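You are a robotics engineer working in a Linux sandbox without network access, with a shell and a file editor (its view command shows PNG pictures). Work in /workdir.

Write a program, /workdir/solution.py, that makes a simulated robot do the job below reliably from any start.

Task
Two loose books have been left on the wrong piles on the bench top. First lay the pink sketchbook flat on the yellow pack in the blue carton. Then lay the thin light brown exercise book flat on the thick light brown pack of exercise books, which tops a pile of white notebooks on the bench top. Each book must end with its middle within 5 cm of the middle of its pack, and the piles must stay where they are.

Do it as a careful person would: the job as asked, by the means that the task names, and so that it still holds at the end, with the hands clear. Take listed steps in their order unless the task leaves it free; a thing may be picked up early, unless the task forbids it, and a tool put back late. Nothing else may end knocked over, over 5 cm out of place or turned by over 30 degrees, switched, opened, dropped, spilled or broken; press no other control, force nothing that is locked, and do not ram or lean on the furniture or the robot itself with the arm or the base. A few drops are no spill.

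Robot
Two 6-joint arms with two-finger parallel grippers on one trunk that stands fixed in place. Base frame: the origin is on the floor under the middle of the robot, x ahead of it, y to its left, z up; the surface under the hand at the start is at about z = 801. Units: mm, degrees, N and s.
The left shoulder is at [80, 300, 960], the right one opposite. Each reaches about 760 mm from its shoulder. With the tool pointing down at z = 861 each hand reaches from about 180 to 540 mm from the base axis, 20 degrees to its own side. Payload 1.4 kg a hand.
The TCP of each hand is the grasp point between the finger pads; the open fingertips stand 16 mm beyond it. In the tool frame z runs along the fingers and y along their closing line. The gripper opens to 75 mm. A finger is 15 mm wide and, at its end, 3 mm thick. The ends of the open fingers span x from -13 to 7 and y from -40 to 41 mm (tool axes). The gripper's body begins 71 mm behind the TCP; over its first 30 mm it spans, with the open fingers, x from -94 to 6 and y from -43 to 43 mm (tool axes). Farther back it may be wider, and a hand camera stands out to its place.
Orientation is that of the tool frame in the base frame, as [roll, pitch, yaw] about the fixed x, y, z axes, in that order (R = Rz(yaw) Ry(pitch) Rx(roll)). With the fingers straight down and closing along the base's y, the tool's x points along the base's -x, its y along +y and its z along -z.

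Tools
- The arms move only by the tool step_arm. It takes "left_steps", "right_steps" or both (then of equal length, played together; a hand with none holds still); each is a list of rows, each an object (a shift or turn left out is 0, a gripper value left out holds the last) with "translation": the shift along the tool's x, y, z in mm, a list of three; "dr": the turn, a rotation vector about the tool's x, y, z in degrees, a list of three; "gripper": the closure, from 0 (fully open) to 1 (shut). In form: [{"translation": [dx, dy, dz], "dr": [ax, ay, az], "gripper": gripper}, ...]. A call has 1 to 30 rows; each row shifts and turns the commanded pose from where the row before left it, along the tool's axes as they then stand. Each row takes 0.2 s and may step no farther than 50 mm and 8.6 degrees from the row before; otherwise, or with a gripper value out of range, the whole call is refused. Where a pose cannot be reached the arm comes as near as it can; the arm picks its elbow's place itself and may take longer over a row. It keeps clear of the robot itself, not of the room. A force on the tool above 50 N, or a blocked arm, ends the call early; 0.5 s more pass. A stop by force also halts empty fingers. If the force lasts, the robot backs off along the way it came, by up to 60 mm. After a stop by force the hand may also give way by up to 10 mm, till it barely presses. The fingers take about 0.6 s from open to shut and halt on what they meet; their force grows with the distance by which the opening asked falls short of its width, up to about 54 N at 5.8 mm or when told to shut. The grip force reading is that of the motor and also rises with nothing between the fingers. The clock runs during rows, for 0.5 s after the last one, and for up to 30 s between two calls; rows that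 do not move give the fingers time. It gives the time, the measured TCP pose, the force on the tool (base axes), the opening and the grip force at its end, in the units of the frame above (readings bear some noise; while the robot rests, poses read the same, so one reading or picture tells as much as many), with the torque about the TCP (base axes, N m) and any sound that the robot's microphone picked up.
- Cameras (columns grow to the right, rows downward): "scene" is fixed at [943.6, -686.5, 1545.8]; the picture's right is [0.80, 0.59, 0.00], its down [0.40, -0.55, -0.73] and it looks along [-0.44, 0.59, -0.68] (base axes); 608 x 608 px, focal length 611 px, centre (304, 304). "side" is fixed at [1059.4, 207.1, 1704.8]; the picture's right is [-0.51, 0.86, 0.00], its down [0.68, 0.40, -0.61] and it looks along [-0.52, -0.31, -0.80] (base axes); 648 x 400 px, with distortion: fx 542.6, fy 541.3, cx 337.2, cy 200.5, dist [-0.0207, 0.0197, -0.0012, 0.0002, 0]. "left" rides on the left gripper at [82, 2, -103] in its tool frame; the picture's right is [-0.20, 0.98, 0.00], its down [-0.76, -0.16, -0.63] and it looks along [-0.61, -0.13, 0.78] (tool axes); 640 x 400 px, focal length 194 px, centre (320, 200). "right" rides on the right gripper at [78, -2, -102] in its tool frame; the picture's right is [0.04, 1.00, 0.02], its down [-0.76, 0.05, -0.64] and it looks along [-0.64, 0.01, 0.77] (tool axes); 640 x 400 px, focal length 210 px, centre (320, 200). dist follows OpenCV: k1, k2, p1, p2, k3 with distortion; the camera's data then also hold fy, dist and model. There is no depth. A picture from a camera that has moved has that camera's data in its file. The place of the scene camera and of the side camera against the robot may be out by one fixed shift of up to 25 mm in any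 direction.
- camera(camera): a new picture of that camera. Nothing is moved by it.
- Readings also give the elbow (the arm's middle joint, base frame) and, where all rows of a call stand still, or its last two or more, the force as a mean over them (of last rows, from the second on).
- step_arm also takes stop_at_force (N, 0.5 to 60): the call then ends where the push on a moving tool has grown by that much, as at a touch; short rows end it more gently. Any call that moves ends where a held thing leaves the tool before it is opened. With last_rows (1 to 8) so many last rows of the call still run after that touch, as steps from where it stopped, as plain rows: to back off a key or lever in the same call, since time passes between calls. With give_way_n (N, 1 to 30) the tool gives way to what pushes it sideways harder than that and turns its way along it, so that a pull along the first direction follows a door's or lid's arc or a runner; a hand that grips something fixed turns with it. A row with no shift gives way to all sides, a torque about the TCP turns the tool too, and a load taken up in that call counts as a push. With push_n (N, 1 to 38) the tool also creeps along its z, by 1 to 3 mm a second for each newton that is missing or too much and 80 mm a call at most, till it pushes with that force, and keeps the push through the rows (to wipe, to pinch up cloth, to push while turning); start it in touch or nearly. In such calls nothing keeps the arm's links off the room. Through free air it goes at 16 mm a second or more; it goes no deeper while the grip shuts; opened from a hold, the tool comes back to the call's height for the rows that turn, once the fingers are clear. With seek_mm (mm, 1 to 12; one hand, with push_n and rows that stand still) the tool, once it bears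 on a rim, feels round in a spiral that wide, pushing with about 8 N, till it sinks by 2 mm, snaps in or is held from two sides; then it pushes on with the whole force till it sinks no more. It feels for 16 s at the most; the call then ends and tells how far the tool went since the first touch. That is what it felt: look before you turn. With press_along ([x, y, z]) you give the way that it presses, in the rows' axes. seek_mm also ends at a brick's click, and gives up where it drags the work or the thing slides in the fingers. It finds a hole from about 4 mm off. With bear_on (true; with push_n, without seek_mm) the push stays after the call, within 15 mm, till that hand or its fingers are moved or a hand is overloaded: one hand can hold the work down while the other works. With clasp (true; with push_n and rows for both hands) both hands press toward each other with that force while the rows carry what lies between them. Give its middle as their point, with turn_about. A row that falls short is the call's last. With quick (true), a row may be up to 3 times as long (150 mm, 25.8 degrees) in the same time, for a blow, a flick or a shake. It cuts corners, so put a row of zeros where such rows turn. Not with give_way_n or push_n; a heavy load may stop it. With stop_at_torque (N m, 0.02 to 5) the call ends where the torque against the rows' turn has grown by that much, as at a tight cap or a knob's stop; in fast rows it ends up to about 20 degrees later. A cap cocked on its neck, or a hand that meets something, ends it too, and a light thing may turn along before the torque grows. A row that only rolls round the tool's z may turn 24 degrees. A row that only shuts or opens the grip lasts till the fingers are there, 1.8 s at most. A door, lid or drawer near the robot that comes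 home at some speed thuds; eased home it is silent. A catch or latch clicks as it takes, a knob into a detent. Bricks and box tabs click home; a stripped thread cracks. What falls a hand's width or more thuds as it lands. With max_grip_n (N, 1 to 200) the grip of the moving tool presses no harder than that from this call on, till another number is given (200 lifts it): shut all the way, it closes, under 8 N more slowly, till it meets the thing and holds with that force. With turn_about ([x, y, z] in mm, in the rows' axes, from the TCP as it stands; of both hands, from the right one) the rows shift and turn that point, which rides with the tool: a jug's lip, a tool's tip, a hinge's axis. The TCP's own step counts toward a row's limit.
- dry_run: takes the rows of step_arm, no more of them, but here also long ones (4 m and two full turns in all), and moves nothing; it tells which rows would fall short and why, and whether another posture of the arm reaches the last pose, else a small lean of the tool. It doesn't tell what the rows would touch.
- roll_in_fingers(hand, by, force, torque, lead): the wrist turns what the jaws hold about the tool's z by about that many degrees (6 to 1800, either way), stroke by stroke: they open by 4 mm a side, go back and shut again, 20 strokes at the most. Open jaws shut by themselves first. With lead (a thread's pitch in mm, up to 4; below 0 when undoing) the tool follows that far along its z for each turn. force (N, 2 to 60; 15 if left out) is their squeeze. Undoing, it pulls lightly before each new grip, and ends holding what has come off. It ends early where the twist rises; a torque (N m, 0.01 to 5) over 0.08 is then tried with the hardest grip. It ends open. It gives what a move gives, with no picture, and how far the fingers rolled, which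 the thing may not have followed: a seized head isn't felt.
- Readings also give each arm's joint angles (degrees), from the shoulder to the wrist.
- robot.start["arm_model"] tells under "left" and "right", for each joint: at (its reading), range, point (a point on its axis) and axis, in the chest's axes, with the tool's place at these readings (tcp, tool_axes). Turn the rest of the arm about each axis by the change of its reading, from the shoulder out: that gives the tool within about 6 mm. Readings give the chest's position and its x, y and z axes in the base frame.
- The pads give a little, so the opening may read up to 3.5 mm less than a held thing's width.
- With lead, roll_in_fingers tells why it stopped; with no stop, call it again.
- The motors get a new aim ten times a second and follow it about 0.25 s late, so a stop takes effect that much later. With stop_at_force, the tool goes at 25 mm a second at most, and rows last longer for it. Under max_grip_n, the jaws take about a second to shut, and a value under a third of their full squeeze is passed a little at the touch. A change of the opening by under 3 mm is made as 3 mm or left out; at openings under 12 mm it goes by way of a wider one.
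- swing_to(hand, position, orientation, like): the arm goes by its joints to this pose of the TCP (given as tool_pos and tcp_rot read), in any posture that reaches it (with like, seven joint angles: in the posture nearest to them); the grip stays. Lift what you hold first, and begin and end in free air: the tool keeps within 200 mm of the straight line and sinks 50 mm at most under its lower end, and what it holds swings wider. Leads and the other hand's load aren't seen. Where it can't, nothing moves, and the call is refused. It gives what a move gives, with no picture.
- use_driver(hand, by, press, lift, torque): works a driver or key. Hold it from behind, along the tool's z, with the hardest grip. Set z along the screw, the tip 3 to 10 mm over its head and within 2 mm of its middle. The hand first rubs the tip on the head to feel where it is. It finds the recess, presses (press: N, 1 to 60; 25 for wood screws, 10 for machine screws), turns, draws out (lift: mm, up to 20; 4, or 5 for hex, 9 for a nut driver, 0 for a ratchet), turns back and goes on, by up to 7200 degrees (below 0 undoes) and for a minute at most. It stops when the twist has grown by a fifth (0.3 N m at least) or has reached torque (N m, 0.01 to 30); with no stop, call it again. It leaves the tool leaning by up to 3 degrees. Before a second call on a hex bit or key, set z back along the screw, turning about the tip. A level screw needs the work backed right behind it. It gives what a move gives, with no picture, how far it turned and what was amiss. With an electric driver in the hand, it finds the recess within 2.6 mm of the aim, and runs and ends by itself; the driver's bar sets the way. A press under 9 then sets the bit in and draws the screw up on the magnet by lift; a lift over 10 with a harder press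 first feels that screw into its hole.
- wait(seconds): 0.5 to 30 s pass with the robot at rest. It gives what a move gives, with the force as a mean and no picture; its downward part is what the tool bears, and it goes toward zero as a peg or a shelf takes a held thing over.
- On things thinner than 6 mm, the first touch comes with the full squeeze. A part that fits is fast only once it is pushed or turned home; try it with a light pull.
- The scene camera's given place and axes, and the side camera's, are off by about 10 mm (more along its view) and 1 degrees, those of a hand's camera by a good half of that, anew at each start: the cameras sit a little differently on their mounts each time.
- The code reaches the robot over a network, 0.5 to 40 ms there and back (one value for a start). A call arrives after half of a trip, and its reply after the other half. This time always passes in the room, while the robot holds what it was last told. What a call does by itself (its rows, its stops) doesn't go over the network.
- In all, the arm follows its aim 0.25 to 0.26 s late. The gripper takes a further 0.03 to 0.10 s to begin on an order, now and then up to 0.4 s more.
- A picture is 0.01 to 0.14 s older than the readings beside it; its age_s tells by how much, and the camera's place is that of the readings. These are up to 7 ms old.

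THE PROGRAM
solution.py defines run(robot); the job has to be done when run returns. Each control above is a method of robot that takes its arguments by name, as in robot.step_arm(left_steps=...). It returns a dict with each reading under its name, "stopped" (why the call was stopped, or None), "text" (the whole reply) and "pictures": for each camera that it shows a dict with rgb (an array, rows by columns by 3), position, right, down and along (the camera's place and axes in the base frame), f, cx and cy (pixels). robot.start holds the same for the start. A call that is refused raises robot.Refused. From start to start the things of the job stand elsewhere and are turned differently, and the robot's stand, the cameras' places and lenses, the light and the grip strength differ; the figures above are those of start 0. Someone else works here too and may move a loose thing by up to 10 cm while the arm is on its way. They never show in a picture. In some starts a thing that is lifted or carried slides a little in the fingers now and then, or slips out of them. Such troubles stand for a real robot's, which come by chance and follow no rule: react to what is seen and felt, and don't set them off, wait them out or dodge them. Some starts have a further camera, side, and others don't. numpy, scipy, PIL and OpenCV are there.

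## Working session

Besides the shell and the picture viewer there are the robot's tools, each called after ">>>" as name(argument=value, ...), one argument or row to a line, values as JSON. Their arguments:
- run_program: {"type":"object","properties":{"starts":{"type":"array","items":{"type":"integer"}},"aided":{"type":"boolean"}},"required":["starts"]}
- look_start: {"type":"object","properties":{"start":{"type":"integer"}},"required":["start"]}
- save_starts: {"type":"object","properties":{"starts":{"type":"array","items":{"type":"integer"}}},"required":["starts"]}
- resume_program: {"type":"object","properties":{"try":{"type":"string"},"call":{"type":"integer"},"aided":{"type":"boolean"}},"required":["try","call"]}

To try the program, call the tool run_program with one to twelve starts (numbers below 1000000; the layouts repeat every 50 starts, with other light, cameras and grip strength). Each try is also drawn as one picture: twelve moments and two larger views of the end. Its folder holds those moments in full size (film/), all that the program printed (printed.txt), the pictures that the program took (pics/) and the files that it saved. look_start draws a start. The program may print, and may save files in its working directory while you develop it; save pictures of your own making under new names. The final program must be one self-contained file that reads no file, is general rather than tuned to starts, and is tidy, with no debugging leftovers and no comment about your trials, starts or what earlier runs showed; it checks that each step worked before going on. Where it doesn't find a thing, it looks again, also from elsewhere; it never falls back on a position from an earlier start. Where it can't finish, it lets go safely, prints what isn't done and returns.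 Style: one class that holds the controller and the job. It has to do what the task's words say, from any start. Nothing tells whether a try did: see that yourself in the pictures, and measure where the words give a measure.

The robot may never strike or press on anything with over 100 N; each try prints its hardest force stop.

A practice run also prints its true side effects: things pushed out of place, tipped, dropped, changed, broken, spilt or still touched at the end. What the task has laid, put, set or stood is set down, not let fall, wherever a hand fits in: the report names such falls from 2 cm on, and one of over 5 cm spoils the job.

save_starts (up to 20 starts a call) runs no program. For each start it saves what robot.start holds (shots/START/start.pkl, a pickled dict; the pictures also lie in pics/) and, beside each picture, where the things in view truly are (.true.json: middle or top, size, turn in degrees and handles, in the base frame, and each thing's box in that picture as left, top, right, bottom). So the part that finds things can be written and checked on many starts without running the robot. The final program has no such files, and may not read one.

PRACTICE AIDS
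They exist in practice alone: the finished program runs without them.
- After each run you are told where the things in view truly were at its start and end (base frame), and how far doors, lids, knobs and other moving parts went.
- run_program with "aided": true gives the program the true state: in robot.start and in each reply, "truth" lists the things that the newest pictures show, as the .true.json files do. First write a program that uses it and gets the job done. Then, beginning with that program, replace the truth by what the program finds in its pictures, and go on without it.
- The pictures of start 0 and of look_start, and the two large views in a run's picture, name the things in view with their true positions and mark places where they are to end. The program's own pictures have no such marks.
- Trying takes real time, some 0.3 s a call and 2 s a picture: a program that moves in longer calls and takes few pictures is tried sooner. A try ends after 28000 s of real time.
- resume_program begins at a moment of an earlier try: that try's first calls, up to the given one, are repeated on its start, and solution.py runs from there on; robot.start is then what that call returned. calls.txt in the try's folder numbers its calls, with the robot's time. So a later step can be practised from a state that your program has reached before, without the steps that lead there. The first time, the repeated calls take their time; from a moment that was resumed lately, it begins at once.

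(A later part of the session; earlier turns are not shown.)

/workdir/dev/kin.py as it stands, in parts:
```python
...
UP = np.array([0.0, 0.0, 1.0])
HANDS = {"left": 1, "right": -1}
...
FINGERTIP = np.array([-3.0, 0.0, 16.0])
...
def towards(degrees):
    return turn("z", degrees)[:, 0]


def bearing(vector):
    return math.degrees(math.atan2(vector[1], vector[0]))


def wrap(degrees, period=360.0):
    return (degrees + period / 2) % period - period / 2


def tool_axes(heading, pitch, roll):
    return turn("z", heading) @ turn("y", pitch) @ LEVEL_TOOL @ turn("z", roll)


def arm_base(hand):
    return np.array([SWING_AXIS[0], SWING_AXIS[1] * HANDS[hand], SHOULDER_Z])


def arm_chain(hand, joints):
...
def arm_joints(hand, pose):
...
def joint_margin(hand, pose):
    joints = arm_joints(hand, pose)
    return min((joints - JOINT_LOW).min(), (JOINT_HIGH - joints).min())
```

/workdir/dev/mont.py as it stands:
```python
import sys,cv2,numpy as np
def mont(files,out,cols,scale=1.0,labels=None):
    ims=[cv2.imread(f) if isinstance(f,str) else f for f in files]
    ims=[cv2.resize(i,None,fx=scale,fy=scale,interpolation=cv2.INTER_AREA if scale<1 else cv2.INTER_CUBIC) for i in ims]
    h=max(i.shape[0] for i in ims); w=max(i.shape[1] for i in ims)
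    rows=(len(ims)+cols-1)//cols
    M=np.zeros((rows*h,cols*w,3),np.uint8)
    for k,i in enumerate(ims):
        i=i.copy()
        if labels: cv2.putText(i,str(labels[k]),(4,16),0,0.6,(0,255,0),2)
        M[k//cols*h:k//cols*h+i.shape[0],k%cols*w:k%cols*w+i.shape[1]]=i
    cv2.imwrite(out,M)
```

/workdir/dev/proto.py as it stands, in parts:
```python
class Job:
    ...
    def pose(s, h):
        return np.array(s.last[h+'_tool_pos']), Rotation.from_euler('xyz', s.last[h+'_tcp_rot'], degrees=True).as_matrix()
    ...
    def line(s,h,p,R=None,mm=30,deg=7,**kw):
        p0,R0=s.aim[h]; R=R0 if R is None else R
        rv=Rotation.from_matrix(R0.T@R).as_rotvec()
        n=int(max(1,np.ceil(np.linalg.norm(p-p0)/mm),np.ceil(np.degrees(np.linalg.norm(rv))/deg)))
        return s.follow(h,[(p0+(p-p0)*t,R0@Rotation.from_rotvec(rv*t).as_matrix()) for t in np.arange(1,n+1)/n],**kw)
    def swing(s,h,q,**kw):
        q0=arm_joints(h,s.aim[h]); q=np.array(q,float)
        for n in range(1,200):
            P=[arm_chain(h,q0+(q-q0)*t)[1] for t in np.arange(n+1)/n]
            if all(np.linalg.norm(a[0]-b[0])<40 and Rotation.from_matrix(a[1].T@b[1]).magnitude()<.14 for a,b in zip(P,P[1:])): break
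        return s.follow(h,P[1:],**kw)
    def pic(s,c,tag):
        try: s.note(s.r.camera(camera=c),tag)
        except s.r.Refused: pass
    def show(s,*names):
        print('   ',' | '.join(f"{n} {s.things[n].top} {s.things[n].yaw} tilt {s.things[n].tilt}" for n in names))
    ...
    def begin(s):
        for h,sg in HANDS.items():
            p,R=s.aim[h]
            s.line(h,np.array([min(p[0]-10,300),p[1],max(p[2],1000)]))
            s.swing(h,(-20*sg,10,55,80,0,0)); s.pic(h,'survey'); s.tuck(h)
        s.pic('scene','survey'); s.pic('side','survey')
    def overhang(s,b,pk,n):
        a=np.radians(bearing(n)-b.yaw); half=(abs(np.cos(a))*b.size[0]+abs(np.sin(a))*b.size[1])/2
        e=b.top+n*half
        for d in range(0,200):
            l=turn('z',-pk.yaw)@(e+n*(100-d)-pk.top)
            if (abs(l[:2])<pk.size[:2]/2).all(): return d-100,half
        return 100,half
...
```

>>> run_program(
  starts=[0,27],
  aided=true,
)

```text
start 0: the program ran to its end; ended at 94 s after 99 calls; force stops 0; side effects: none; picture: runs/004_start0/film.png
truly, at the start (base frame, mm): sketchbook middle [675.0, -92.0, 916.0], turned -164.0 degrees; small notebook pack of five middle [613.0, 156.0, 934.0], turned -89.0 degrees; exercise book middle [663.0, -374.0, 904.0], turned -90.0 degrees; exercise book pack of six middle [696.0, -133.0, 891.0], turned -164.0 degrees; display carton middle [598.0, 171.0, 854.0], turned -90.0 degrees; small notebook pack of five middle [613.0, 156.0, 900.0], turned -90.0 degrees; small notebook pack of five middle [616.0, 156.0, 862.0], turned -89.0 degrees; bench basket pull handle middle [676.0, 366.0, 1027.0], turned to -0.0 degrees (shut 0.0, open 140.0); small notebook pack of five middle [708.0, -374.0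, 886.0], turned -90.0 degrees; notebook pack of five middle [728.0, -374.0, 854.0], turned -90.0 degrees; notebook pack of five middle [728.0, -374.0, 819.0], turned -90.0 degrees; notebook pack of five middle [727.0, -104.0, 854.0], turned -2.0 degrees; notebook pack of five middle [727.0, -104.0, 819.0], turned -2.0 degrees; bench basket front left wheel middle [780.0, 218.0, 832.0], turned to 0.0 degrees (shut 0.0, open 360.0)
truly, at the end (base frame, mm): sketchbook middle [629.0, 157.0, 953.0], turned -164.0 degrees; small notebook pack of five middle [613.0, 156.0, 934.0], turned -89.0 degrees; exercise book middle [703.0, -133.0, 914.0], turned -87.0 degrees; exercise book pack of six middle [704.0, -135.0, 891.0], turned -165.0 degrees; small notebook pack of five middle [613.0, 156.0, 900.0], turned -90.0 degrees; bench basket pull handle middle [676.0, 366.0, 1027.0], turned to -0.0 degrees (shut 0.0, open 140.0)
truly, parts that move: bench basket pull handle turns from 0 (shut) to 140 (open) degrees: -0 at the start, -0 to -0 on the way, -0 at the end; bench basket front left wheel turns from 0 (shut) to 360 (open) degrees: 0 at the start, 0 to 0 on the way, 0 at the end; bench basket front handle turns from 0 (shut) to 92 (open) degrees: -0 at the start, -0 to -0 on the way, -0 at the end; bench basket front right wheel turns from 0 (shut) to 360 (open) degrees: 0 at the start, 0 to 0 on the way, 0 at the end
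    sketch [629.  157.  957.5] -164.0 tilt 0 | yellow [613. 156. 949.] -89.0 tilt 0
overhang 34
grasp head -2.798536346416803 pitch 10
 right t 72.2 at [ 508.1 -365.4 1058.5] err [-1.7  4.1  6.2] [-0.  -0.4  0.3] F [-3.3, 0.8, 0.7] gap 38.1 0.0  
 right t 73.4 at [ 509.7 -365.6  978.5] err [-0.1  3.9  6.2] [-0.  -0.4  0.3] F [2.0, 1.2, 3.0] gap 38.1 0.0  
    book [ 663. -374.  907.] -90.0 tilt 0 | blue [ 708. -374.  901.] -90.0 tilt 0
front right t 74.6 at [ 531.3 -368.3  903.9] err [-3.4  2.4  1.6] [0.  0.2 0.1] F [-2.5, 0.6, 3.7] gap 38.1 0.0  
in right t 76.2 at [ 577.  -369.4  907.5] err [-2.7  3.5  5.2] [-0.  -0.7  0.3] F [-4.2, 0.3, 2.2] gap 38.1 0.1  
    book [ 663. -374.  907.] -90.0 tilt 0 | blue [ 708. -374.  901.] -90.0 tilt 0
close right t 78.6 at [ 576.4 -370.4  926.9] err [-3.3  2.5 -7.7] [-0.2  0.8  0.2] F [0.1, -0.1, -1.2] gap 5.1 53.8  
hold right t 79.3 at [ 576.4 -370.4  926.9] err [-3.3  2.5 -7.7] [-0.2  0.8  0.3] F [-0.3, 0.6, -3.0] gap 5.1 53.6  [('left_mean force', [0.98, -0.43, 1.78]), ('right_mean force', [-0.04, 0.17, -2.83])]
    book [ 663. -374.  920.] -90.0 tilt 7 | blue [ 708. -374.  901.] -90.0 tilt 0
lift right t 80.5 at [ 575.1 -370.4  953. ] err [ -4.6   2.5 -15.3] [-0.1  2.3  0.3] F [-1.5, 0.4, -4.6] gap 5.1 54.2  
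    book [ 659. -374.  932.] -90.0 tilt 16 | blue [ 708. -374.  901.] -90.0 tilt 0
place head 0 pitch 10
carry right t 83.5 at [ 595.3 -133.9  963.8] err [-5.6  1.1 -2.8] [-0.6  1.2  0.5] F [-6.4, -3.8, 0.7] gap 5.1 54.0  
    book [ 678. -135.  944.] -87.0 tilt 15 | brown [ 704. -135.  911.] -165.0 tilt 0
down right t 85.0 at [ 613.3 -132.5  942.8] err [-7.6  2.5 -1.8] [-0.6  1.   0.3] F [-3.0, -1.5, 1.9] gap 5.1 54.0  
    book [ 697. -131.  932.] -87.0 tilt 9 | brown [ 704. -135.  911.] -165.0 tilt 0
release right t 87.5 at [ 624.7 -134.7  928.6] err [ -6.8   3.3 -10.1] [-1.   1.3  0.7] F [3.4, 3.4, -3.9] gap 33.6 0.8  
    book [ 703. -132.  919.] -87.0 tilt 1 | brown [ 704. -135.  911.] -165.0 tilt 0
out right t 89.3 at [ 580.1 -136.6  937.6] err [-1.4  1.4 -5.1] [-0.5  0.9  0.5] F [4.5, 2.2, -0.7] gap 33.6 0.0  
 right t 90.5 at [ 570.8 -136.3 1018.6] err [ -0.7   1.7 -10.1] [-0.4  0.8  0.5] F [-0.9, -0.6, -2.1] gap 33.6 0.1  
    book [ 703. -133.  917.] -87.0 tilt 0 | brown [ 704. -135.  911.] -165.0 tilt 0
tuck right t 93.7 at [ 240.9 -299.1 1091.3] err [0.3 0.9 1. ] [-0.5 -0.7  0.3] F [0.5, 2.0, 1.4] gap 74.9 0.1  
    book [ 703. -133.  917.] -87.0 tilt 0 | brown [ 704. -135.  911.] -165.0 tilt 0

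start 27: the program crashed; ended at 98 s after 97 calls; force stops 0; side effects: spare pack was pushed out of place; picture: runs/004_start27/film.png
truly, at the start (base frame, mm): sketchbook middle [668.0, 142.0, 915.0], turned 86.0 degrees; small notebook pack of five middle [596.0, 396.0, 933.0], turned -96.0 degrees; exercise book middle [599.0, -138.0, 903.0], turned -97.0 degrees; exercise book pack of six middle [622.0, 137.0, 890.0], turned 86.0 degrees; rubber stamp middle [557.0, -422.0, 839.0], turned -151.0 degrees; small notebook pack of five middle [643.0, -143.0, 885.0], turned -97.0 degrees; small notebook pack of five middle [596.0, 396.0, 899.0], turned -98.0 degrees; notebook pack of five middle [663.0, -146.0, 853.0], turned -97.0 degrees; small notebook pack of five middle [598.0, 396.0, 861.0], turned -96.0 degrees; small notebook pack of five middle [594.0, 408.0, 823.0], turned 76.0 degrees; notebook pack of five middle [663.0, -146.0, 818.0], turned -97.0 degrees; display carton middle [598.0, 411.0, 854.0], turned -97.0 degrees; marker pen middle [753.0, -367.0, 809.0], turned -136.0 degrees; ink pad middle [691.0, -567.0, 808.0], turned -97.0 degrees; notebook pack of five middle [684.0, 143.0, 853.0], turned 13.0 degrees; notebook pack of five middle [684.0, 143.0, 818.0], turned 13.0 degrees
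truly, at the end (base frame, mm): sketchbook middle [709.0, 160.0, 915.0], turned 92.0 degrees; small notebook pack of five middle [596.0, 396.0, 933.0], turned -96.0 degrees; exercise book middle [680.0, 134.0, 922.0], turned -103.0 degrees; exercise book pack of six middle [672.0, 129.0, 890.0], turned 84.0 degrees; notebook pack of five middle [685.0, 143.0, 853.0], turned 13.0 degrees; notebook pack of five middle [684.0, 143.0, 818.0], turned 13.0 degrees; small notebook pack of five middle [596.0, 396.0, 899.0], turned -98.0 degrees; small notebook pack of five middle [643.0, -143.0, 885.0], turned -97.0 degrees; small notebook pack of five middle [598.0, 396.0, 861.0], turned -96.0 degrees; notebook pack of five middle [663.0, -146.0, 853.0], turned -97.0 degrees; display carton middle [598.0, 411.0, 854.0], turned -97.0 degrees; small notebook pack of five middle [594.0, 408.0, 823.0], turned 76.0 degrees; notebook pack of five middle [663.0, -146.0, 818.0], turned -97.0 degrees; bench basket front left wheel middle [784.0, 436.0, 831.0], turned to 0.0 degrees (shut 0.0, open 360.0)
truly, parts that move: bench basket front left wheel turns from 0 (shut) to 360 (open) degrees: 0 at the start, 0 to 0 on the way, 0 at the end; bench basket pull handle turns from 0 (shut) to 140 (open) degrees: -0 at the start, -0 to -0 on the way, -0 at the end; bench basket front handle turns from 0 (shut) to 92 (open) degrees: -0 at the start, -0 to -0 on the way, -0 at the end
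34. 936.] -103.0 tilt 6 | brown [673. 129. 910.] 84.0 tilt 0
LIMIT [ 51.8  83.4  13.8  17.7 -49.1 -70.7]
LIMIT [ 51.6  82.6  13.8  21.3 -48.2 -68.7]
LIMIT [ 51.4  81.8  13.8  24.7 -47.2 -66.8]
LIMIT [ 51.1  81.   13.8  28.  -46.2 -65.1]
LIMIT [ 50.9  80.3  13.8  31.1 -45.1 -63.4]
LIMIT [ 50.6  79.6  13.8  34.1 -44.  -61.9]
LIMIT [ 50.3  79.   13.8  37.  -42.8 -60.5]
LIMIT [ 50.   78.4  13.8  39.8 -41.6 -59.2]
release right t 95.1 at [586.7 125.7 943.7] err [-11.2  -0.3   6. ] [  0.5 -11.4   0.3] F [3.3, 4.5, -1.4] gap 34.2 0.1  
    book [680. 134. 925.] -103.0 tilt 0 | brown [673. 129. 910.] 84.0 tilt 0
LIMIT [ 50.6  78.2  13.8  40.3 -42.  -58.7]
LIMIT [ 51.2  78.   13.8  40.9 -42.5 -58.1]
LIMIT [ 51.9  77.8  13.8  41.5 -42.9 -57.5]
LIMIT [ 52.5  77.6  13.8  42.1 -43.4 -56.9]
LIMIT [ 53.1  77.4  13.8  42.8 -43.9 -56.3]
LIMIT [ 53.8  77.1  13.8  43.5 -44.3 -55.7]
out right t 97.0 at [537.8 122.8 925.1] err [-10.1  -3.2 -16.6] [-0.6 -9.6  0.8] F [0.7, 0.2, -0.3] gap 34.6 0.1  
LIMIT [ 54.1  74.   13.8  46.7 -44.5 -55.4]
LIMIT [ 54.3  71.   13.8  49.9 -44.7 -55.2]
LIMIT [ 54.6  68.1  13.8  53.1 -44.9 -54.9]
 right t 98.1 at [ 513.1  120.7 1005.4] err [-24.8  -5.3 -22.3] [-1.2 -9.1  0.7] F [-0.6, -1.9, -3.5] gap 34.6 0.0  
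    book [680. 134. 925.] -103.0 tilt 0 | brown [672. 129. 910.] 84.0 tilt 0
LIMIT [ 51.4  61.7  19.4  54.1 -42.3 -51.7]
Traceback (most recent call last):
  File "solution.py", line 220, in run
    j.transfer('right','book','blue','brown')
    ~~~~~~~~~~^^^^^^^^^^^^^^^^^^^^^^^^^^^^^^^
  File "solution.py", line 212, in transfer
    s.tuck(h); s.pic('scene','after'); s.pic('side','after'); s.show(name,goal)
    ~~~~~~^^^
  File "solution.py", line 130, in tuck
    s.swing(h,(0,-40,110,70,0,0),tag='tuck',grip=0)
    ~~~~~~~^^^^^^^^^^^^^^^^^^^^^^^^^^^^^^^^^^^^^^^^
  File "solution.py", line 123, in swing
    return s.follow(h,P[1:],**kw)
           ~~~~~~~~^^^^^^^^^^^^^^
  File "solution.py", line 107, in follow
    r=s.r.step_arm(**{h+'_steps':rows[k:k+30]},**kw); s.note(r,'move')
Refused: row 1 steps farther than a row can; nothing moved
```

```bash
cd /workdir; sed -n 7,36p runs/004_start0/printed.txt | cut -c1-230; echo; sed -n 7,50p runs/004_start27/printed.txt | grep -v '^ left'| cut -c1-230
```

```text
overhang 9
slide 31 pitch 35 mode 1
 left t 14.3 at [ 551.4  -25.9 1023.5] err [-1.9  1.1  1.8] [-0.2  0.5 -0.1] F [-5.5, 3.8, -1.6] gap 0.0 37.4  
 left t 15.9 at [643.6 -90.6 964. ] err [-1.  -2.3  7.3] [-0.5 -0.2  0.2] F [-13.2, 9.9, -2.3] gap 0.0 38.0  
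hover left t 16.9 at [642.6 -89.7 947.7] err [-2.  -1.4  1. ] [0.1 0.4 0.2] F [3.9, -3.3, 1.4] gap 0.0 38.0  
touch left t 17.8 at [643.1 -88.5 944.9] err [-1.5 -0.2 38.2] [0.2 0.6 0.3] F [-6.0, 4.5, -1.1] gap 0.0 37.7 stopped in row 2 (left hand): the force on the tool changed by as much as was asked; the commanded pose now lies on the r
    sketch [675.  -92.  920.5] -164.0 tilt 0 | brown [ 696. -133.  911.] -164.0 tilt 0
expected z 931.6772229816168
press left t 18.6 at [643.  -89.5 934.8] err [-0.1 -1.  -2.1] [ 0.1 -0.4 -0.3] F [-3.2, 2.6, -0.7] gap 0.0 37.6  
drag left t 19.5 at [637.9 -89.7 935.2] err [ 4.7  1.6 -1.7] [-0.1 -0.9 -0.3] F [8.4, -5.1, 0.5] gap 0.0 37.9  
drag left t 20.4 at [628.8 -91.1 935.4] err [ 5.6  3.1 -1.5] [ 0.2 -0.8 -0.2] F [8.1, -5.1, 0.7] gap 0.0 37.8  
drag left t 21.4 at [619.  -93.8 935.5] err [ 5.7  3.2 -1.4] [ 0.1 -1.  -0.1] F [11.1, -7.9, 1.3] gap 0.0 37.9  
up left t 22.3 at [614.9 -96.  976.1] err [  1.6   1.  -10.8] [ 0.7 -0.  -0.4] F [-5.1, 4.9, -3.1] gap 0.0 37.6  
 left t 24.0 at [ 520.9   -4.2 1017.7] err [ 0.9  0.6 -4. ] [ 0.   0.2 -0.3] F [2.2, -2.3, 1.3] gap 0.0 37.4  
    sketch [673.  -93.  920.5] -164.0 tilt 0 | brown [ 696. -133.  911.] -164.0 tilt 0
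overhang 12
slide 28 pitch 35 mode 1
 left t 24.8 at [ 549.3  -26.6 1028.4] err [-2.2  1.2  6.7] [-0.9 -1.  -0. ] F [-7.8, 6.3, -1.8] gap 0.0 37.8  
 left t 26.4 at [640.3 -90.8 964.3] err [-2.4 -1.6  7.6] [-0.6 -1.1 -0.1] F [-12.6, 10.5, -2.2] gap 0.0 37.6  
hover left t 27.5 at [641.8 -90.6 959.5] err [-0.9 -1.4 12.8] [-0.8 -1.2 -0.1] F [7.7, -6.4, 2.2] gap 0.0 37.7  
touch left t 28.4 at [641.  -89.4 957.7] err [-1.7 -0.2 51. ] [-0.3 -0.6 -0.1] F [-10.3, 7.7, -1.9] gap 0.0 37.2 stopped in row 2 (left hand): the force on the tool changed by as much as was asked; the commanded pose now lies on t
    sketch [673.  -93.  920.5] -164.0 tilt 0 | brown [ 696. -133.  911.] -164.0 tilt 0
expected z 931.6772229816168
press left t 29.2 at [642.7 -90.7 959.9] err [ 1.7 -1.3 10.2] [-0.6 -0.7  0.1] F [2.0, -2.4, 2.2] gap 0.0 37.5  
drag left t 30.2 at [635.7 -89.6 936.6] err [  3.7   2.4 -13.1] [ 0.9  1.2 -0.2] F [6.6, -3.6, -0.7] gap 0.0 37.4  
drag left t 31.1 at [627.2 -93.3 939.9] err [ 4.1  1.2 -9.8] [ 0.9  0.8 -0.4] F [14.0, -10.9, 1.5] gap 0.0 37.6  
drag left t 32.1 at [618.  -95.1 939.8] err [ 3.9  2.  -9.9] [ 1.   0.9 -0.5] F [8.9, -6.6, 0.0] gap 0.0 37.8  
up left t 33.0 at [618.1 -95.8 986.3] err [  4.    1.3 -13.4] [ 0.8  0.7 -0.5] F [-6.3, 6.0, -3.7] gap 0.0 37.4  
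 left t 34.6 at [ 522.9   -5.2 1020. ] err [ 4.6  0.2 -1.7] [ 0.5  0.4 -0.2] F [5.5, -4.7, 1.0] gap 0.0 37.8  
    sketch [673.  -93.  920.5] -164.0 tilt 0 | brown [ 696. -133.  911.] -164.0 tilt 0

overhang -50
slide 90 pitch 50 mode 1
hover left t 15.9 at [611.6 150.5 958.6] err [-0.4 -0.4  9.8] [-0.3 -0.7  0.4] F [0.9, -1.4, 2.4] gap 0.0 39.6  
touch left t 18.2 at [610.7 150.5 938.4] err [-1.3 -0.4 29.6] [-0.  -0.   0.4] F [-3.0, 0.9, -0.5] gap 0.0 39.3 stopped in row 9 (left hand): the force on the tool changed by as much as was asked; the commanded pose now lies on th
    sketch [668.  142.  919.5] 86.0 tilt 0 | brown [622. 137. 910.] 86.0 tilt 0
expected z 933.7567110899037
press left t 19.0 at [611.9 149.6 938.1] err [ 1.2 -0.9  7.7] [-0.3 -0.6  0. ] F [1.6, 0.0, 3.2] gap 0.0 39.7  
drag left t 20.7 at [585.6 153.3 930.9] err [4.8 0.7 0.5] [-0.1 -0.6 -0.4] F [5.9, -1.6, 0.0] gap 0.0 40.3  
drag left t 22.3 at [554.  156.2 928.8] err [ 3.2  1.5 -1.6] [ 0.1 -0.  -0.5] F [5.4, -1.1, -0.7] gap 0.0 39.6  
drag left t 24.0 at [521.9 158.4 927. ] err [ 1.   1.6 -3.4] [ 0.3  0.8 -0.6] F [6.0, -1.9, 0.4] gap 0.0 39.4  
up left t 25.0 at [520.  158.4 973.1] err [-0.9  1.6 -7.3] [ 0.2  0.7 -0.6] F [-0.8, 0.6, -4.4] gap 0.0 40.2  
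    sketch [663.  143.  919.5] 86.0 tilt 0 | brown [622. 137. 910.] 86.0 tilt 0
overhang -45
slide 85 pitch 50 mode 1
hover left t 29.4 at [607.7 151.7 959.4] err [ 0.7 -0.2 10.6] [-0.1 -0.9 -0.2] F [1.0, 0.6, 2.4] gap 0.0 39.9  
touch left t 32.5 at [609.2 151.  930.7] err [ 2.2 -0.9 21.9] [-0.2 -1.  -0.2] F [-1.8, -0.1, 0.3] gap 0.0 39.7 stopped in row 12 (left hand): the force on the tool changed by as much as was asked; the commanded pose now lies on t
    sketch [664.  143.  919.5] 86.0 tilt 0 | brown [622. 137. 910.] 86.0 tilt 0
expected z 933.7567110899037
press left t 33.2 at [609.3 151.1 930.5] err [0.1 0.1 7.8] [-0.1  0.  -0. ] F [2.0, -0.4, 2.1] gap 0.0 39.8  
drag left t 34.8 at [589.9 153.4 930.6] err [9.  0.4 7.9] [-0.5 -1.3 -0.2] F [5.7, -1.7, 0.3] gap 0.0 40.1  
drag left t 36.3 at [560.2 155.8 930.3] err [7.5 0.8 7.6] [-0.4 -1.  -0.2] F [5.9, -2.2, 0.7] gap 0.0 40.2  
drag left t 37.9 at [527.8 158.  922.4] err [ 3.4  1.1 -0.3] [-0.2  0.5 -0.3] F [6.6, -1.7, -0.7] gap 0.0 40.2  
up left t 38.8 at [522.7 160.1 964.7] err [-1.7  3.2 -8. ] [ 0.3  1.6 -0.4] F [-0.4, 0.5, -3.1] gap 0.0 39.6  
    sketch [653.  145.  919.5] 86.0 tilt 0 | brown [622. 137. 910.] 86.0 tilt 0
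overhang -35
slide 75 pitch 50 mode 1
hover left t 43.3 at [595.7 155.1 957.5] err [-1.3  1.2  8.7] [-0.1  0.3  0.1] F [-0.1, -0.2, 1.8] gap 0.0 40.6  
touch left t 44.6 at [595.8 155.  950.8] err [-1.2  1.1 42. ] [0.1 0.6 0.1] F [4.1, -2.5, 2.2] gap 0.0 39.9 stopped in row 4 (left hand): the force on the tool changed by as much as was asked; the commanded pose now lies on the ro
    sketch [653.  145.  919.5] 86.0 tilt 0 | brown [622. 137. 910.] 86.0 tilt 0
expected z 933.7567110899037
press left t 45.4 at [595.6 154.9 946.9] err [-0.2 -0.1  4.1] [-0.1  0.  -0.1] F [-5.4, 2.1, 0.2] gap 0.0 39.8  
drag left t 47.0 at [570.8 158.7 936.6] err [-0.1  2.  -6.2] [ 0.4  1.3 -0.5] F [5.2, -0.9, -2.0] gap 0.0 39.8  
drag left t 48.5 at [546.4 160.1 936.4] err [ 0.5  1.6 -6.4] [ 0.4  1.3 -0.6] F [6.5, -2.1, -0.3] gap 0.0 39.5  
drag left t 50.0 at [520.9 161.7 937.2] err [-0.1  1.5 -5.6] [ 0.4  1.1 -0.6] F [7.0, -2.1, -0.1] gap 0.0 39.4  
up left t 51.0 at [521.2 160.2 984.5] err [ 0.2 -0.  -8.3] [ 0.3  1.1 -0.6] F [-3.9, 2.1, -2.6] gap 0.0 39.9  
```

```bash
cd /workdir; cat dev/kin.py dev/proto.py > solution.py; cat >> solution.py <<'E'

def run(robot):
    np.set_printoptions(precision=2,suppress=True,linewidth=200)
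    j=Job(robot); h='left'; data=[]
    def rec(tag):
        qa=arm_joints(h,j.aim[h]);qm=arm_joints(h,j.pose(h));data.append((tag,qa,qm,j.last[h+'_ft_force'],j.last[h+'_ft_torque']))
    try:
        j.begin()
        q=np.array([-20,30,70,10,10,90.]); j.swing(h,q); rec('go')
        for d in [5,5,-5,-.5,-.5,-.5,-.5,.5,.5,.5,.5,.5,.5,.5,.5,2,-10]:
            q=q+d; j.swing(h,q); rec(d)
        b=j.things['sketch']
        direct=bearing(b.top-arm_base(h))
        k=min(range(4),key=lambda k:abs(wrap(b.yaw+90*k+180-direct*0.4)))
        for press,dist in ((20,25),(30,25),(45,25)):
            b=j.things['sketch'];n=towards(b.yaw+90*k)
            oh,half=j.overhang(b,j.things['brown'],n)
            if oh>25: dist=-dist
            touch=b.top+n*(half-38-15)
            head=bearing(touch-arm_base(h))
            for pitch in (50,45,40,35,32):
                R=tool_axes(head,pitch,90*HANDS[h]); p=touch-R@FINGERTIP+UP*2
                if joint_margin(h,(p+UP*30,R))>5: break
            j.swing(h,arm_joints(h,(p+UP*90-towards(head)*110,R)),grip=1); j.pic(h,'preslide')
            j.line(h,p+UP*25)
            j.line(h,p-UP*press,mm=6,tag='PRESS %d'%press);j.pic(h,'touch'); j.show('sketch','brown')
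            j.line(h,p-UP*press+n*dist,mm=5,tag='DRAG %d'%dist)
            j.line(h,p+UP*50+n*dist,tag='up');j.pic(h,'touch'); j.show('sketch','brown')
    finally:
        pickle.dump(j.log,open('log.pkl','wb'));pickle.dump(data,open('data.pkl','wb'))
        print('.'*2500)
E
```

```text
(no output)
```

>>> run_program(
  starts=[27,9,16],
  aided=true,
)

```text
start 27: the program ran to its end; ended at 55 s after 52 calls; force stops 0; side effects: none; picture: runs/005_start27/film.png
truly, at the start (base frame, mm): sketchbook middle [668.0, 142.0, 915.0], turned 86.0 degrees; small notebook pack of five middle [596.0, 396.0, 933.0], turned -96.0 degrees; exercise book middle [599.0, -138.0, 903.0], turned -97.0 degrees; exercise book pack of six middle [622.0, 137.0, 890.0], turned 86.0 degrees; rubber stamp middle [557.0, -422.0, 839.0], turned -151.0 degrees; small notebook pack of five middle [643.0, -143.0, 885.0], turned -97.0 degrees; small notebook pack of five middle [596.0, 396.0, 899.0], turned -98.0 degrees; notebook pack of five middle [663.0, -146.0, 853.0], turned -97.0 degrees; small notebook pack of five middle [598.0, 396.0, 861.0], turned -96.0 degrees; small notebook pack of five middle [594.0, 408.0, 823.0], turned 76.0 degrees; notebook pack of five middle [663.0, -146.0, 818.0], turned -97.0 degrees; display carton middle [598.0, 411.0, 854.0], turned -97.0 degrees; marker pen middle [753.0, -367.0, 809.0], turned -136.0 degrees; ink pad middle [691.0, -567.0, 808.0], turned -97.0 degrees; notebook pack of five middle [684.0, 143.0, 853.0], turned 13.0 degrees; notebook pack of five middle [684.0, 143.0, 818.0], turned 13.0 degrees
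truly, at the end (base frame, mm): sketchbook middle [666.0, 144.0, 915.0], turned 86.0 degrees; small notebook pack of five middle [596.0, 396.0, 933.0], turned -96.0 degrees; exercise book middle [599.0, -138.0, 903.0], turned -97.0 degrees; exercise book pack of six middle [622.0, 137.0, 890.0], turned 86.0 degrees; notebook pack of five middle [684.0, 143.0, 853.0], turned 13.0 degrees; notebook pack of five middle [684.0, 143.0, 818.0], turned 13.0 degrees; small notebook pack of five middle [596.0, 396.0, 899.0], turned -98.0 degrees; small notebook pack of five middle [598.0, 396.0, 861.0], turned -96.0 degrees; display carton middle [598.0, 411.0, 854.0], turned -97.0 degrees; small notebook pack of five middle [594.0, 408.0, 823.0], turned 76.0 degrees; small notebook pack of five middle [643.0, -143.0, 885.0], turned -97.0 degrees; notebook pack of five middle [663.0, -146.0, 853.0], turned -97.0 degrees; notebook pack of five middle [663.0, -146.0, 818.0], turned -97.0 degrees; bench basket front left wheel middle [784.0, 436.0, 831.0], turned to 0.0 degrees (shut 0.0, open 360.0); rubber stamp middle [557.0, -422.0, 839.0], turned -151.0 degrees
truly, parts that move: bench basket front left wheel turns from 0 (shut) to 360 (open) degrees: 0 at the start, 0 to 0 on the way, 0 at the end; bench basket front handle turns from 0 (shut) to 92 (open) degrees: -0 at the start, -0 to -0 on the way, -0 at the end; bench basket pull handle turns from 0 (shut) to 140 (open) degrees: -0 at the start, -0 to -0 on the way, -0 at the end
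................................................................................................................................................................................................................................................................................................................................................................................................................................................................................................................................................................................................................................................................................................................................................................................................................................................................................................................................................................................................................................................................................................................................................................................................................................................................................................................................................................................................................................................................................................................................................................................................................................................................................................................................................................................................................................................................................................................................................................................................................................................................................................................................................................................................................................................................................................................................................................................................................................................................................................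...................................................................................................

start 9: the program ran to its end; ended at 54 s after 52 calls; force stops 0; side effects: none; picture: runs/005_start9/film.png
truly, at the start (base frame, mm): sketchbook middle [650.0, -9.0, 917.0], turned 45.0 degrees; small notebook pack of five middle [507.0, 270.0, 936.0], turned -92.0 degrees; exercise book middle [611.0, -274.0, 906.0], turned -87.0 degrees; exercise book pack of six middle [612.0, 17.0, 893.0], turned 45.0 degrees; small notebook pack of five middle [507.0, 270.0, 902.0], turned -93.0 degrees; small notebook pack of five middle [510.0, 270.0, 864.0], turned -92.0 degrees; small notebook pack of five middle [512.0, 273.0, 826.0], turned 85.0 degrees; display carton middle [519.0, 267.0, 857.0], turned -87.0 degrees; small notebook pack of five middle [656.0, -272.0, 888.0], turned -87.0 degrees; notebook pack of five middle [676.0, -271.0, 855.0], turned -87.0 degrees; notebook pack of five middle [676.0, -271.0, 820.0], turned -87.0 degrees; rubber stamp middle [613.0, -602.0, 842.0], turned -115.0 degrees; bench basket pull handle middle [587.0, 466.0, 1028.0], turned to -0.0 degrees (shut 0.0, open 140.0); bench basket front left wheel middle [698.0, 323.0, 834.0], turned to 0.0 degrees (shut 0.0, open 360.0); notebook pack of five middle [660.0, 16.0, 855.0], turned -5.0 degrees; notebook pack of five middle [663.0, 11.0, 820.0], turned -4.0 degrees
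truly, at the end (base frame, mm): sketchbook middle [638.0, 8.0, 917.0], turned 44.0 degrees; small notebook pack of five middle [508.0, 271.0, 936.0], turned -92.0 degrees; exercise book middle [611.0, -274.0, 906.0], turned -87.0 degrees; exercise book pack of six middle [612.0, 17.0, 893.0], turned 45.0 degrees; notebook pack of five middle [660.0, 16.0, 855.0], turned -5.0 degrees; notebook pack of five middle [663.0, 11.0, 820.0], turned -4.0 degrees; small notebook pack of five middle [508.0, 270.0, 902.0], turned -93.0 degrees; small notebook pack of five middle [511.0, 270.0, 864.0], turned -92.0 degrees; display carton middle [519.0, 267.0, 857.0], turned -87.0 degrees; small notebook pack of five middle [512.0, 274.0, 826.0], turned 85.0 degrees; bench basket front left wheel middle [698.0, 323.0, 834.0], turned to 0.0 degrees (shut 0.0, open 360.0); small notebook pack of five middle [656.0, -272.0, 888.0], turned -87.0 degrees; notebook pack of five middle [676.0, -271.0, 855.0], turned -87.0 degrees; notebook pack of five middle [676.0, -271.0, 820.0], turned -87.0 degrees; bench basket pull handle middle [587.0, 466.0, 1028.0], turned to -0.0 degrees (shut 0.0, open 140.0)
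truly, parts that move: bench basket pull handle turns from 0 (shut) to 140 (open) degrees: -0 at the start, -0 to -0 on the way, -0 at the end; bench basket front left wheel turns from 0 (shut) to 360 (open) degrees: 0 at the start, 0 to 0 on the way, 0 at the end; bench basket front handle turns from 0 (shut) to 92 (open) degrees: -0 at the start, -0 to -0 on the way, -0 at the end; white grid notebook cover turns from 0 (shut) to 180 (open) degrees: -0 at the start, -0 to -0 on the way, -0 at the end; white ruled notebook cover turns from 0 (shut) to 180 (open) degrees: -0 at the start, -0 to -0 on the way, -0 at the end
........................................................................................................................................................................................................................................................................................................................................................................................................................................................................................................................................................................................................................................................................................................................................................................................................................................................................................................................................................................................................................................................................................................................................................................................................................................................................................................................................................................................................................................................................................................................................................................................................................................................................................................................................................................................................................................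...........................................................................................................................................................................................................................................................................................................................................................................................................................................................................................................................................................................................................................................................................................................................................................

start 16: the program ran to its end; ended at 53 s after 52 calls; force stops 0; side effects: none; picture: runs/005_start16/film.png
truly, at the start (base frame, mm): sketchbook middle [715.0, -71.0, 905.0], turned 57.0 degrees; small notebook pack of five middle [571.0, 182.0, 923.0], turned -83.0 degrees; exercise book middle [685.0, -351.0, 893.0], turned -86.0 degrees; exercise book pack of six middle [672.0, -54.0, 880.0], turned 57.0 degrees; small notebook pack of five middle [571.0, 182.0, 889.0], turned -84.0 degrees; small notebook pack of five middle [574.0, 183.0, 851.0], turned -83.0 degrees; small notebook pack of five middle [576.0, 187.0, 813.0], turned 92.0 degrees; display carton middle [581.0, 188.0, 841.0], turned -86.0 degrees; small notebook pack of five middle [730.0, -348.0, 875.0], turned -86.0 degrees; notebook pack of five middle [750.0, -347.0, 843.0], turned -86.0 degrees; notebook pack of five middle [750.0, -347.0, 808.0], turned -86.0 degrees; bench basket pull handle middle [644.0, 388.0, 1016.0], turned to -0.0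 degrees (shut 0.0, open 140.0); notebook pack of five middle [723.0, -56.0, 843.0], turned 16.0 degrees; notebook pack of five middle [719.0, -52.0, 808.0], turned 15.0 degrees; rubber stamp middle [719.0, -595.0, 829.0], turned -102.0 degrees
truly, at the end (base frame, mm): sketchbook middle [713.0, -70.0, 905.0], turned 56.0 degrees; small notebook pack of five middle [572.0, 180.0, 923.0], turned -84.0 degrees; exercise book middle [685.0, -351.0, 893.0], turned -86.0 degrees; exercise book pack of six middle [672.0, -54.0, 880.0], turned 57.0 degrees; notebook pack of five middle [723.0, -56.0, 843.0], turned 16.0 degrees; notebook pack of five middle [719.0, -52.0, 808.0], turned 15.0 degrees; small notebook pack of five middle [571.0, 183.0, 889.0], turned -84.0 degrees; small notebook pack of five middle [574.0, 183.0, 851.0], turned -83.0 degrees; display carton middle [581.0, 188.0, 841.0], turned -86.0 degrees; small notebook pack of five middle [577.0, 187.0, 813.0], turned 92.0 degrees; bench basket front left wheel middle [759.0, 248.0, 821.0], turned to 0.0 degrees (shut 0.0, open 360.0); small notebook pack of five middle [730.0, -348.0, 875.0], turned -86.0 degrees; notebook pack of five middle [750.0, -347.0, 843.0], turned -86.0 degrees; notebook pack of five middle [750.0, -347.0, 808.0], turned -86.0 degrees; bench basket pull handle middle [644.0, 388.0, 1016.0], turned to -0.0 degrees (shut 0.0, open 140.0)
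truly, parts that move: bench basket pull handle turns from 0 (shut) to 140 (open) degrees: -0 at the start, -0 to -0 on the way, -0 at the end; bench basket front handle turns from 0 (shut) to 92 (open) degrees: -0 at the start, -0 to -0 on the way, -0 at the end; bench basket front left wheel turns from 0 (shut) to 360 (open) degrees: 0 at the start, 0 to 0 on the way, 0 at the end; white grid notebook cover turns from 0 (shut) to 180 (open) degrees: -0 at the start, -0 to -0 on the way, -0 at the end
...................................................................................................................................................................................................................................................................................................................................................................................................................................................................................................................................................................................................................................................................................................................................................................................................................................................................................................................................................................................................................................................................................................................................................................................................................................................................................................................................................................................................................................................................................................................................................................................................................................................................................................................................................................................................................................................................................................................................................................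................................................................................................................................................................................................................................................................................................................................................................................................................................................................................................................................................................................................................................
```

```bash
cd /workdir; python3 -c "
import pickle,numpy as np
np.set_printoptions(precision=2,suppress=True,linewidth=200)
for s in (27,9,16):
    print(s)
    D=pickle.load(open(f'runs/005_start{s}/data.pkl','rb'))
    for t,qa,qm,f,tq in (D if s==27 else D[2:4]+D[-2:]): print(t,qa-qm)
"; for s in 27 9 16; do grep -E 'PRESS|DRAG|sketch' runs/005_start$s/printed.txt | sed 's/  */ /g; s/gap.*//; s/| brown.*//' | cut -c1-140; done
```

```text
27
go [-0.06  0.81 -0.48 -1.13  0.08  0.43]
5 [0.16 0.51 0.6  0.15 0.19 0.42]
5 [0.24 0.57 0.83 0.09 0.29 0.36]
-5 [-0.13 -0.57 -0.82 -0.29 -0.18 -0.19]
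-0.5 [-0.04 -0.71 -0.41 -0.02 -0.52 -0.24]
-0.5 [-0.17 -0.72 -0.83 -0.18 -0.15 -0.18]
-0.5 [ 0.03 -0.64 -0.84  0.01 -0.39 -0.13]
-0.5 [-0.04 -0.92 -0.59 -0.02 -0.29 -0.45]
0.5 [ 0.15 -0.39 -0.1   0.26  0.02 -0.03]
0.5 [ 0.18  0.1  -0.36  0.33  0.28  0.14]
0.5 [ 0.02  0.57 -0.08  0.46  0.41  0.53]
0.5 [ 0.14  0.76 -0.21  0.34  0.37  0.25]
0.5 [0.07 0.86 0.1  0.27 0.4  0.22]
0.5 [-0.05  0.8  -0.1   0.53  0.72  0.02]
0.5 [-0.08  0.84 -0.16  0.75  0.61  0.36]
0.5 [-0.04  0.65  0.1   0.67  0.53  0.21]
2 [0.03 0.59 0.71 0.17 0.38 0.22]
-10 [-0.13 -0.85 -0.56 -0.44 -0.45 -0.32]
9
5 [2.68 3.1  3.01 3.2  2.89 2.51]
-5 [-0.12 -1.48  0.19 -0.9  -0.24 -0.05]
2 [1.67 2.33 1.91 2.21 2.19 1.49]
-10 [-0.23 -0.95 -0.62 -0.57 -0.07 -0.09]
16
5 [1.66 3.49 2.03 3.57 2.24 1.39]
-5 [-0.05 -0.81 -0.99 -0.21 -0.67 -0.27]
2 [1.   2.3  1.66 2.07 1.12 0.64]
-10 [-0.26 -0.7  -1.05 -0.08 -0.17 -0.21]
PRESS 20 left t 35.0 at [614.4 149.8 930.1] err [ 2.4 -1.1 16.3] [-0.6 -1.7 0.3] F [0.7, -0.8, 3.6] 
 sketch [668. 142. 919.5] 86.0 tilt 0 
DRAG 25 left t 36.8 at [601.7 150.1 930. ] err [14.6 -2.5 16.2] [-1.1 -3.9 -0.1] F [8.6, -2.8, 1.6] 
 sketch [665. 143. 919.5] 86.0 tilt 0 
PRESS 30 left t 43.2 at [615.9 150.4 929.5] err [ 6.9 -1.5 25.7] [-0.9 -3.1 0.2] F [-1.1, -0.2, 3.0] 
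 sketch [667. 142. 919.5] 86.0 tilt 0 
DRAG 25 left t 45.0 at [602.6 151.1 929. ] err [18.5 -2.5 25.2] [-1.2 -5.3 0.1] F [5.4, -0.6, 2.5] 
 sketch [665. 143. 919.5] 86.0 tilt 0 
PRESS 45 left t 51.9 at [626.1 147.5 928.3] err [17.1 -4.4 39.5] [-1.5 -5.9 0.3] F [0.8, 0.3, 5.4] 
 sketch [669. 143. 919.5] 86.0 tilt 0 
DRAG 25 left t 53.6 at [610.9 149.4 928.3] err [26.8 -4.2 39.5] [-1.8 -7.9 0.2] F [6.5, -0.7, 2.9] 
 sketch [666. 144. 919.5] 86.0 tilt 0 
PRESS 20 left t 34.7 at [614.6 27.2 939.4] err [ 5.7 -4.3 23.6] [-1.4 -2.8 0.3] F [-3.0, 0.8, 2.9] 
 sketch [654. -12. 921.5] 44.0 tilt 0 
DRAG 25 left t 36.4 at [604.4 37.2 939.5] err [ 13.2 -12. 23.7] [-2.3 -4.8 -0.3] F [5.9, -4.4, 2.4] 
 sketch [641. -1. 921.5] 44.0 tilt 0 
PRESS 30 left t 42.9 at [609.1 33.8 938.7] err [ 8.7 -6.2 32.9] [-1.9 -3.9 -0. ] F [1.8, -1.8, 4.6] 
 sketch [649. -4. 921.5] 44.0 tilt 0 
DRAG 25 left t 44.5 at [601.5 42.8 938.4] err [ 18.4 -15.2 32.6] [-3.1 -6.3 -0.7] F [5.3, -4.5, 3.0] 
 sketch [634. 8. 921.5] 44.0 tilt 0 
PRESS 45 left t 51.4 at [608.4 39.5 937.3] err [15. -9.4 46.5] [-3.1 -6. 0.2] F [-2.4, 1.1, 6.7] 
 sketch [648. 2. 921.5] 44.0 tilt 0 
DRAG 25 left t 52.9 at [600.3 50.1 937.3] err [ 24.3 -16.8 46.5] [-3.9 -8.6 -0.4] F [3.9, -3.6, 4.8] 
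 sketch [638. 8. 921.5] 44.0 tilt 0 
PRESS 20 left t 34.3 at [679. -45.4 945.7] err [12.6 -8.6 43.9] [-3.4 -6.2 0.1] F [6.7, -4.9, 4.1] 
 sketch [717. -72. 909.5] 57.0 tilt 0 
DRAG 25 left t 35.8 at [659.2 -33. 943.4] err [13.8 -9.8 41.6] [-3.4 -6.5 0.1] F [9.8, -7.5, 3.2] 
 sketch [715. -71. 909.5] 57.0 tilt 0 
PRESS 30 left t 42.1 at [681.5 -46.9 945. ] err [ 15.1 -10.1 53.2] [-4. -7.3 -0. ] F [4.9, -3.9, 4.5] 
 sketch [717. -73. 909.5] 56.0 tilt 0 
DRAG 25 left t 43.6 at [663.2 -36.5 942.7] err [ 17.8 -13.3 50.9] [-4.3 -8.1 -0. ] F [8.2, -5.6, 3.2] 
 sketch [714. -71. 909.5] 56.0 tilt 0 
PRESS 45 left t 50.3 at [682.8 -47.4 943.6] err [ 17. -11.3 66.8] [-4.6 -8.7 0.3] F [1.1, -1.3, 6.0] 
 sketch [719. -73. 909.5] 56.0 tilt 0 
DRAG 25 left t 52.1 at [665.1 -37.1 941.6] err [ 20. -15. 64.8] [ -5.1 -10. -0.1] F [4.9, -4.4, 3.9] 
 sketch [713. -70. 909.5] 56.0 tilt 0 
```

```bash
cd /workdir; sed -n 7,12p runs/005_start9/printed.txt | cut -c1-400; python3 -c "
import sys;sys.path.insert(0,'dev')
from kin import *
np.set_printoptions(precision=2,suppress=True,linewidth=200)
def jac(h,q):
    p,R=arm_chain(h,q)[1];J=[]
    for k in range(6):
        d=np.zeros(6);d[k]=.01;p2,R2=arm_chain(h,q+d)[1]
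        J.append(np.r_[(p2-p)/1000,Rotation.from_matrix(R2@R.T).as_rotvec()]/np.radians(.01))
    return np.array(J)
D=pickle.load(open('runs/005_start27/data.pkl','rb'))
T=np.array([-jac('left',qm)@np.r_[f,tq] for t,qa,qm,f,tq in D]);E=np.radians([qa-qm for t,qa,qm,f,tq in D])
for k in range(6):
    c=np.polyfit(T[:,k],E[:,k],1);print(k,1/c[0],np.degrees(c[1]),np.corrcoef(T[:,k],E[:,k])[0,1],T[:,k])
"; python3 -c "
import sys,glob;sys.path.insert(0,'dev')
from mont import *
f=sorted(glob.glob('runs/005_start16/film/*'));print(len(f),f[:2])
g=sorted(glob.glob('runs/005_start16/pics/*left.png'));h=sorted(glob.glob('runs/005_start27/pics/*left.png'))
mont([g[-2],h[-2],g[1],sorted(glob.glob('runs/005_start16/pics/*right.png'))[1]],'dev/m.png',2,1)
"
```

```text
 left t 13.5 at [ 665.9  156.9 1129. ] err [-1.1  1.1  2.5] [-0.5  0.2 -0. ] F [-8.1, 4.5, -4.6] gap 75.0 0.1  
 left t 14.8 at [ 669.4  221.  1033.4] err [ 0.9 -4.3  9.4] [-0.8 -1.2 -0.6] F [2.4, -0.5, 2.7] gap 75.0 0.0  
 left t 16.2 at [662.6 257.2 987.8] err [ 18.3 -38.8  56.1] [-5.6 -9.2 -3. ] F [-4.9, -5.0, 9.8] gap 74.4 0.1  
 left t 17.5 at [ 668.5  227.2 1007.7] err [  0.    1.9 -16.3] [0.7 2.1 0.3] F [-2.6, 0.7, -3.6] gap 75.0 0.0  
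 left t 18.2 at [ 670.5  220.6 1019.9] err [  1.    2.4 -14. ] [0.6 1.5 0.4] F [-3.4, 1.2, -3.2] gap 75.0 0.1  
 left t 19.0 at [ 670.7  214.1 1030.6] err [  0.4   3.  -13.2] [0.8 1.6 0.3] F [-0.2, 0.8, -1.9] gap 75.0 0.1  
0 1604.0416151902864 0.01992393097789635 0.14979860281838092 [-0.49 -0.05  0.32 -0.12  0.28 -0.64 -0.9  -0.07  0.9  -0.78 -0.01 -0.99  0.33 -0.61  0.06  0.09  0.11 -0.12]
1 132.51720025765647 0.225945124836181 0.7156400875482082 [-1.31  0.81  1.28 -1.44 -0.2  -1.31 -1.33 -1.53  0.02 -0.63 -0.06 -0.31  1.02  0.05  0.93  1.39  0.98 -2.48]
2 260.8902319863047 -0.07260423210071891 0.644866007695404 [-3.2  -0.06  1.05 -0.97  1.29 -1.91 -2.32 -1.25  1.15 -1.45 -0.13 -2.42  1.1  -0.3   0.73  1.04  1.01 -1.92]
3 210.38719034551812 0.1866411802268426 0.5481732759002904 [-2.1  -0.18  0.47 -0.41  0.93 -1.06 -1.35 -0.56  0.83 -0.87 -0.04 -1.64  0.58 -0.22  0.32  0.46  0.54 -0.87]
4 -227.70316039738742 0.10879010332472351 -0.18559872216447051 [-0.46 -0.14 -0.02  0.05  0.37 -0.3  -0.43  0.06  0.46 -0.3   0.05 -0.62  0.16 -0.2  -0.04 -0.08  0.07  0.06]
5 178.86282689838416 0.06676944168143187 0.19653046365727636 [ 0.46  0.12 -0.01 -0.01 -0.27  0.16  0.23  0.1  -0.19  0.18  0.05  0.36 -0.1   0.15 -0.04  0.01 -0.    0.11]
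12 ['runs/005_start16/film/00_0s.png', 'runs/005_start16/film/01_7s.png']
```

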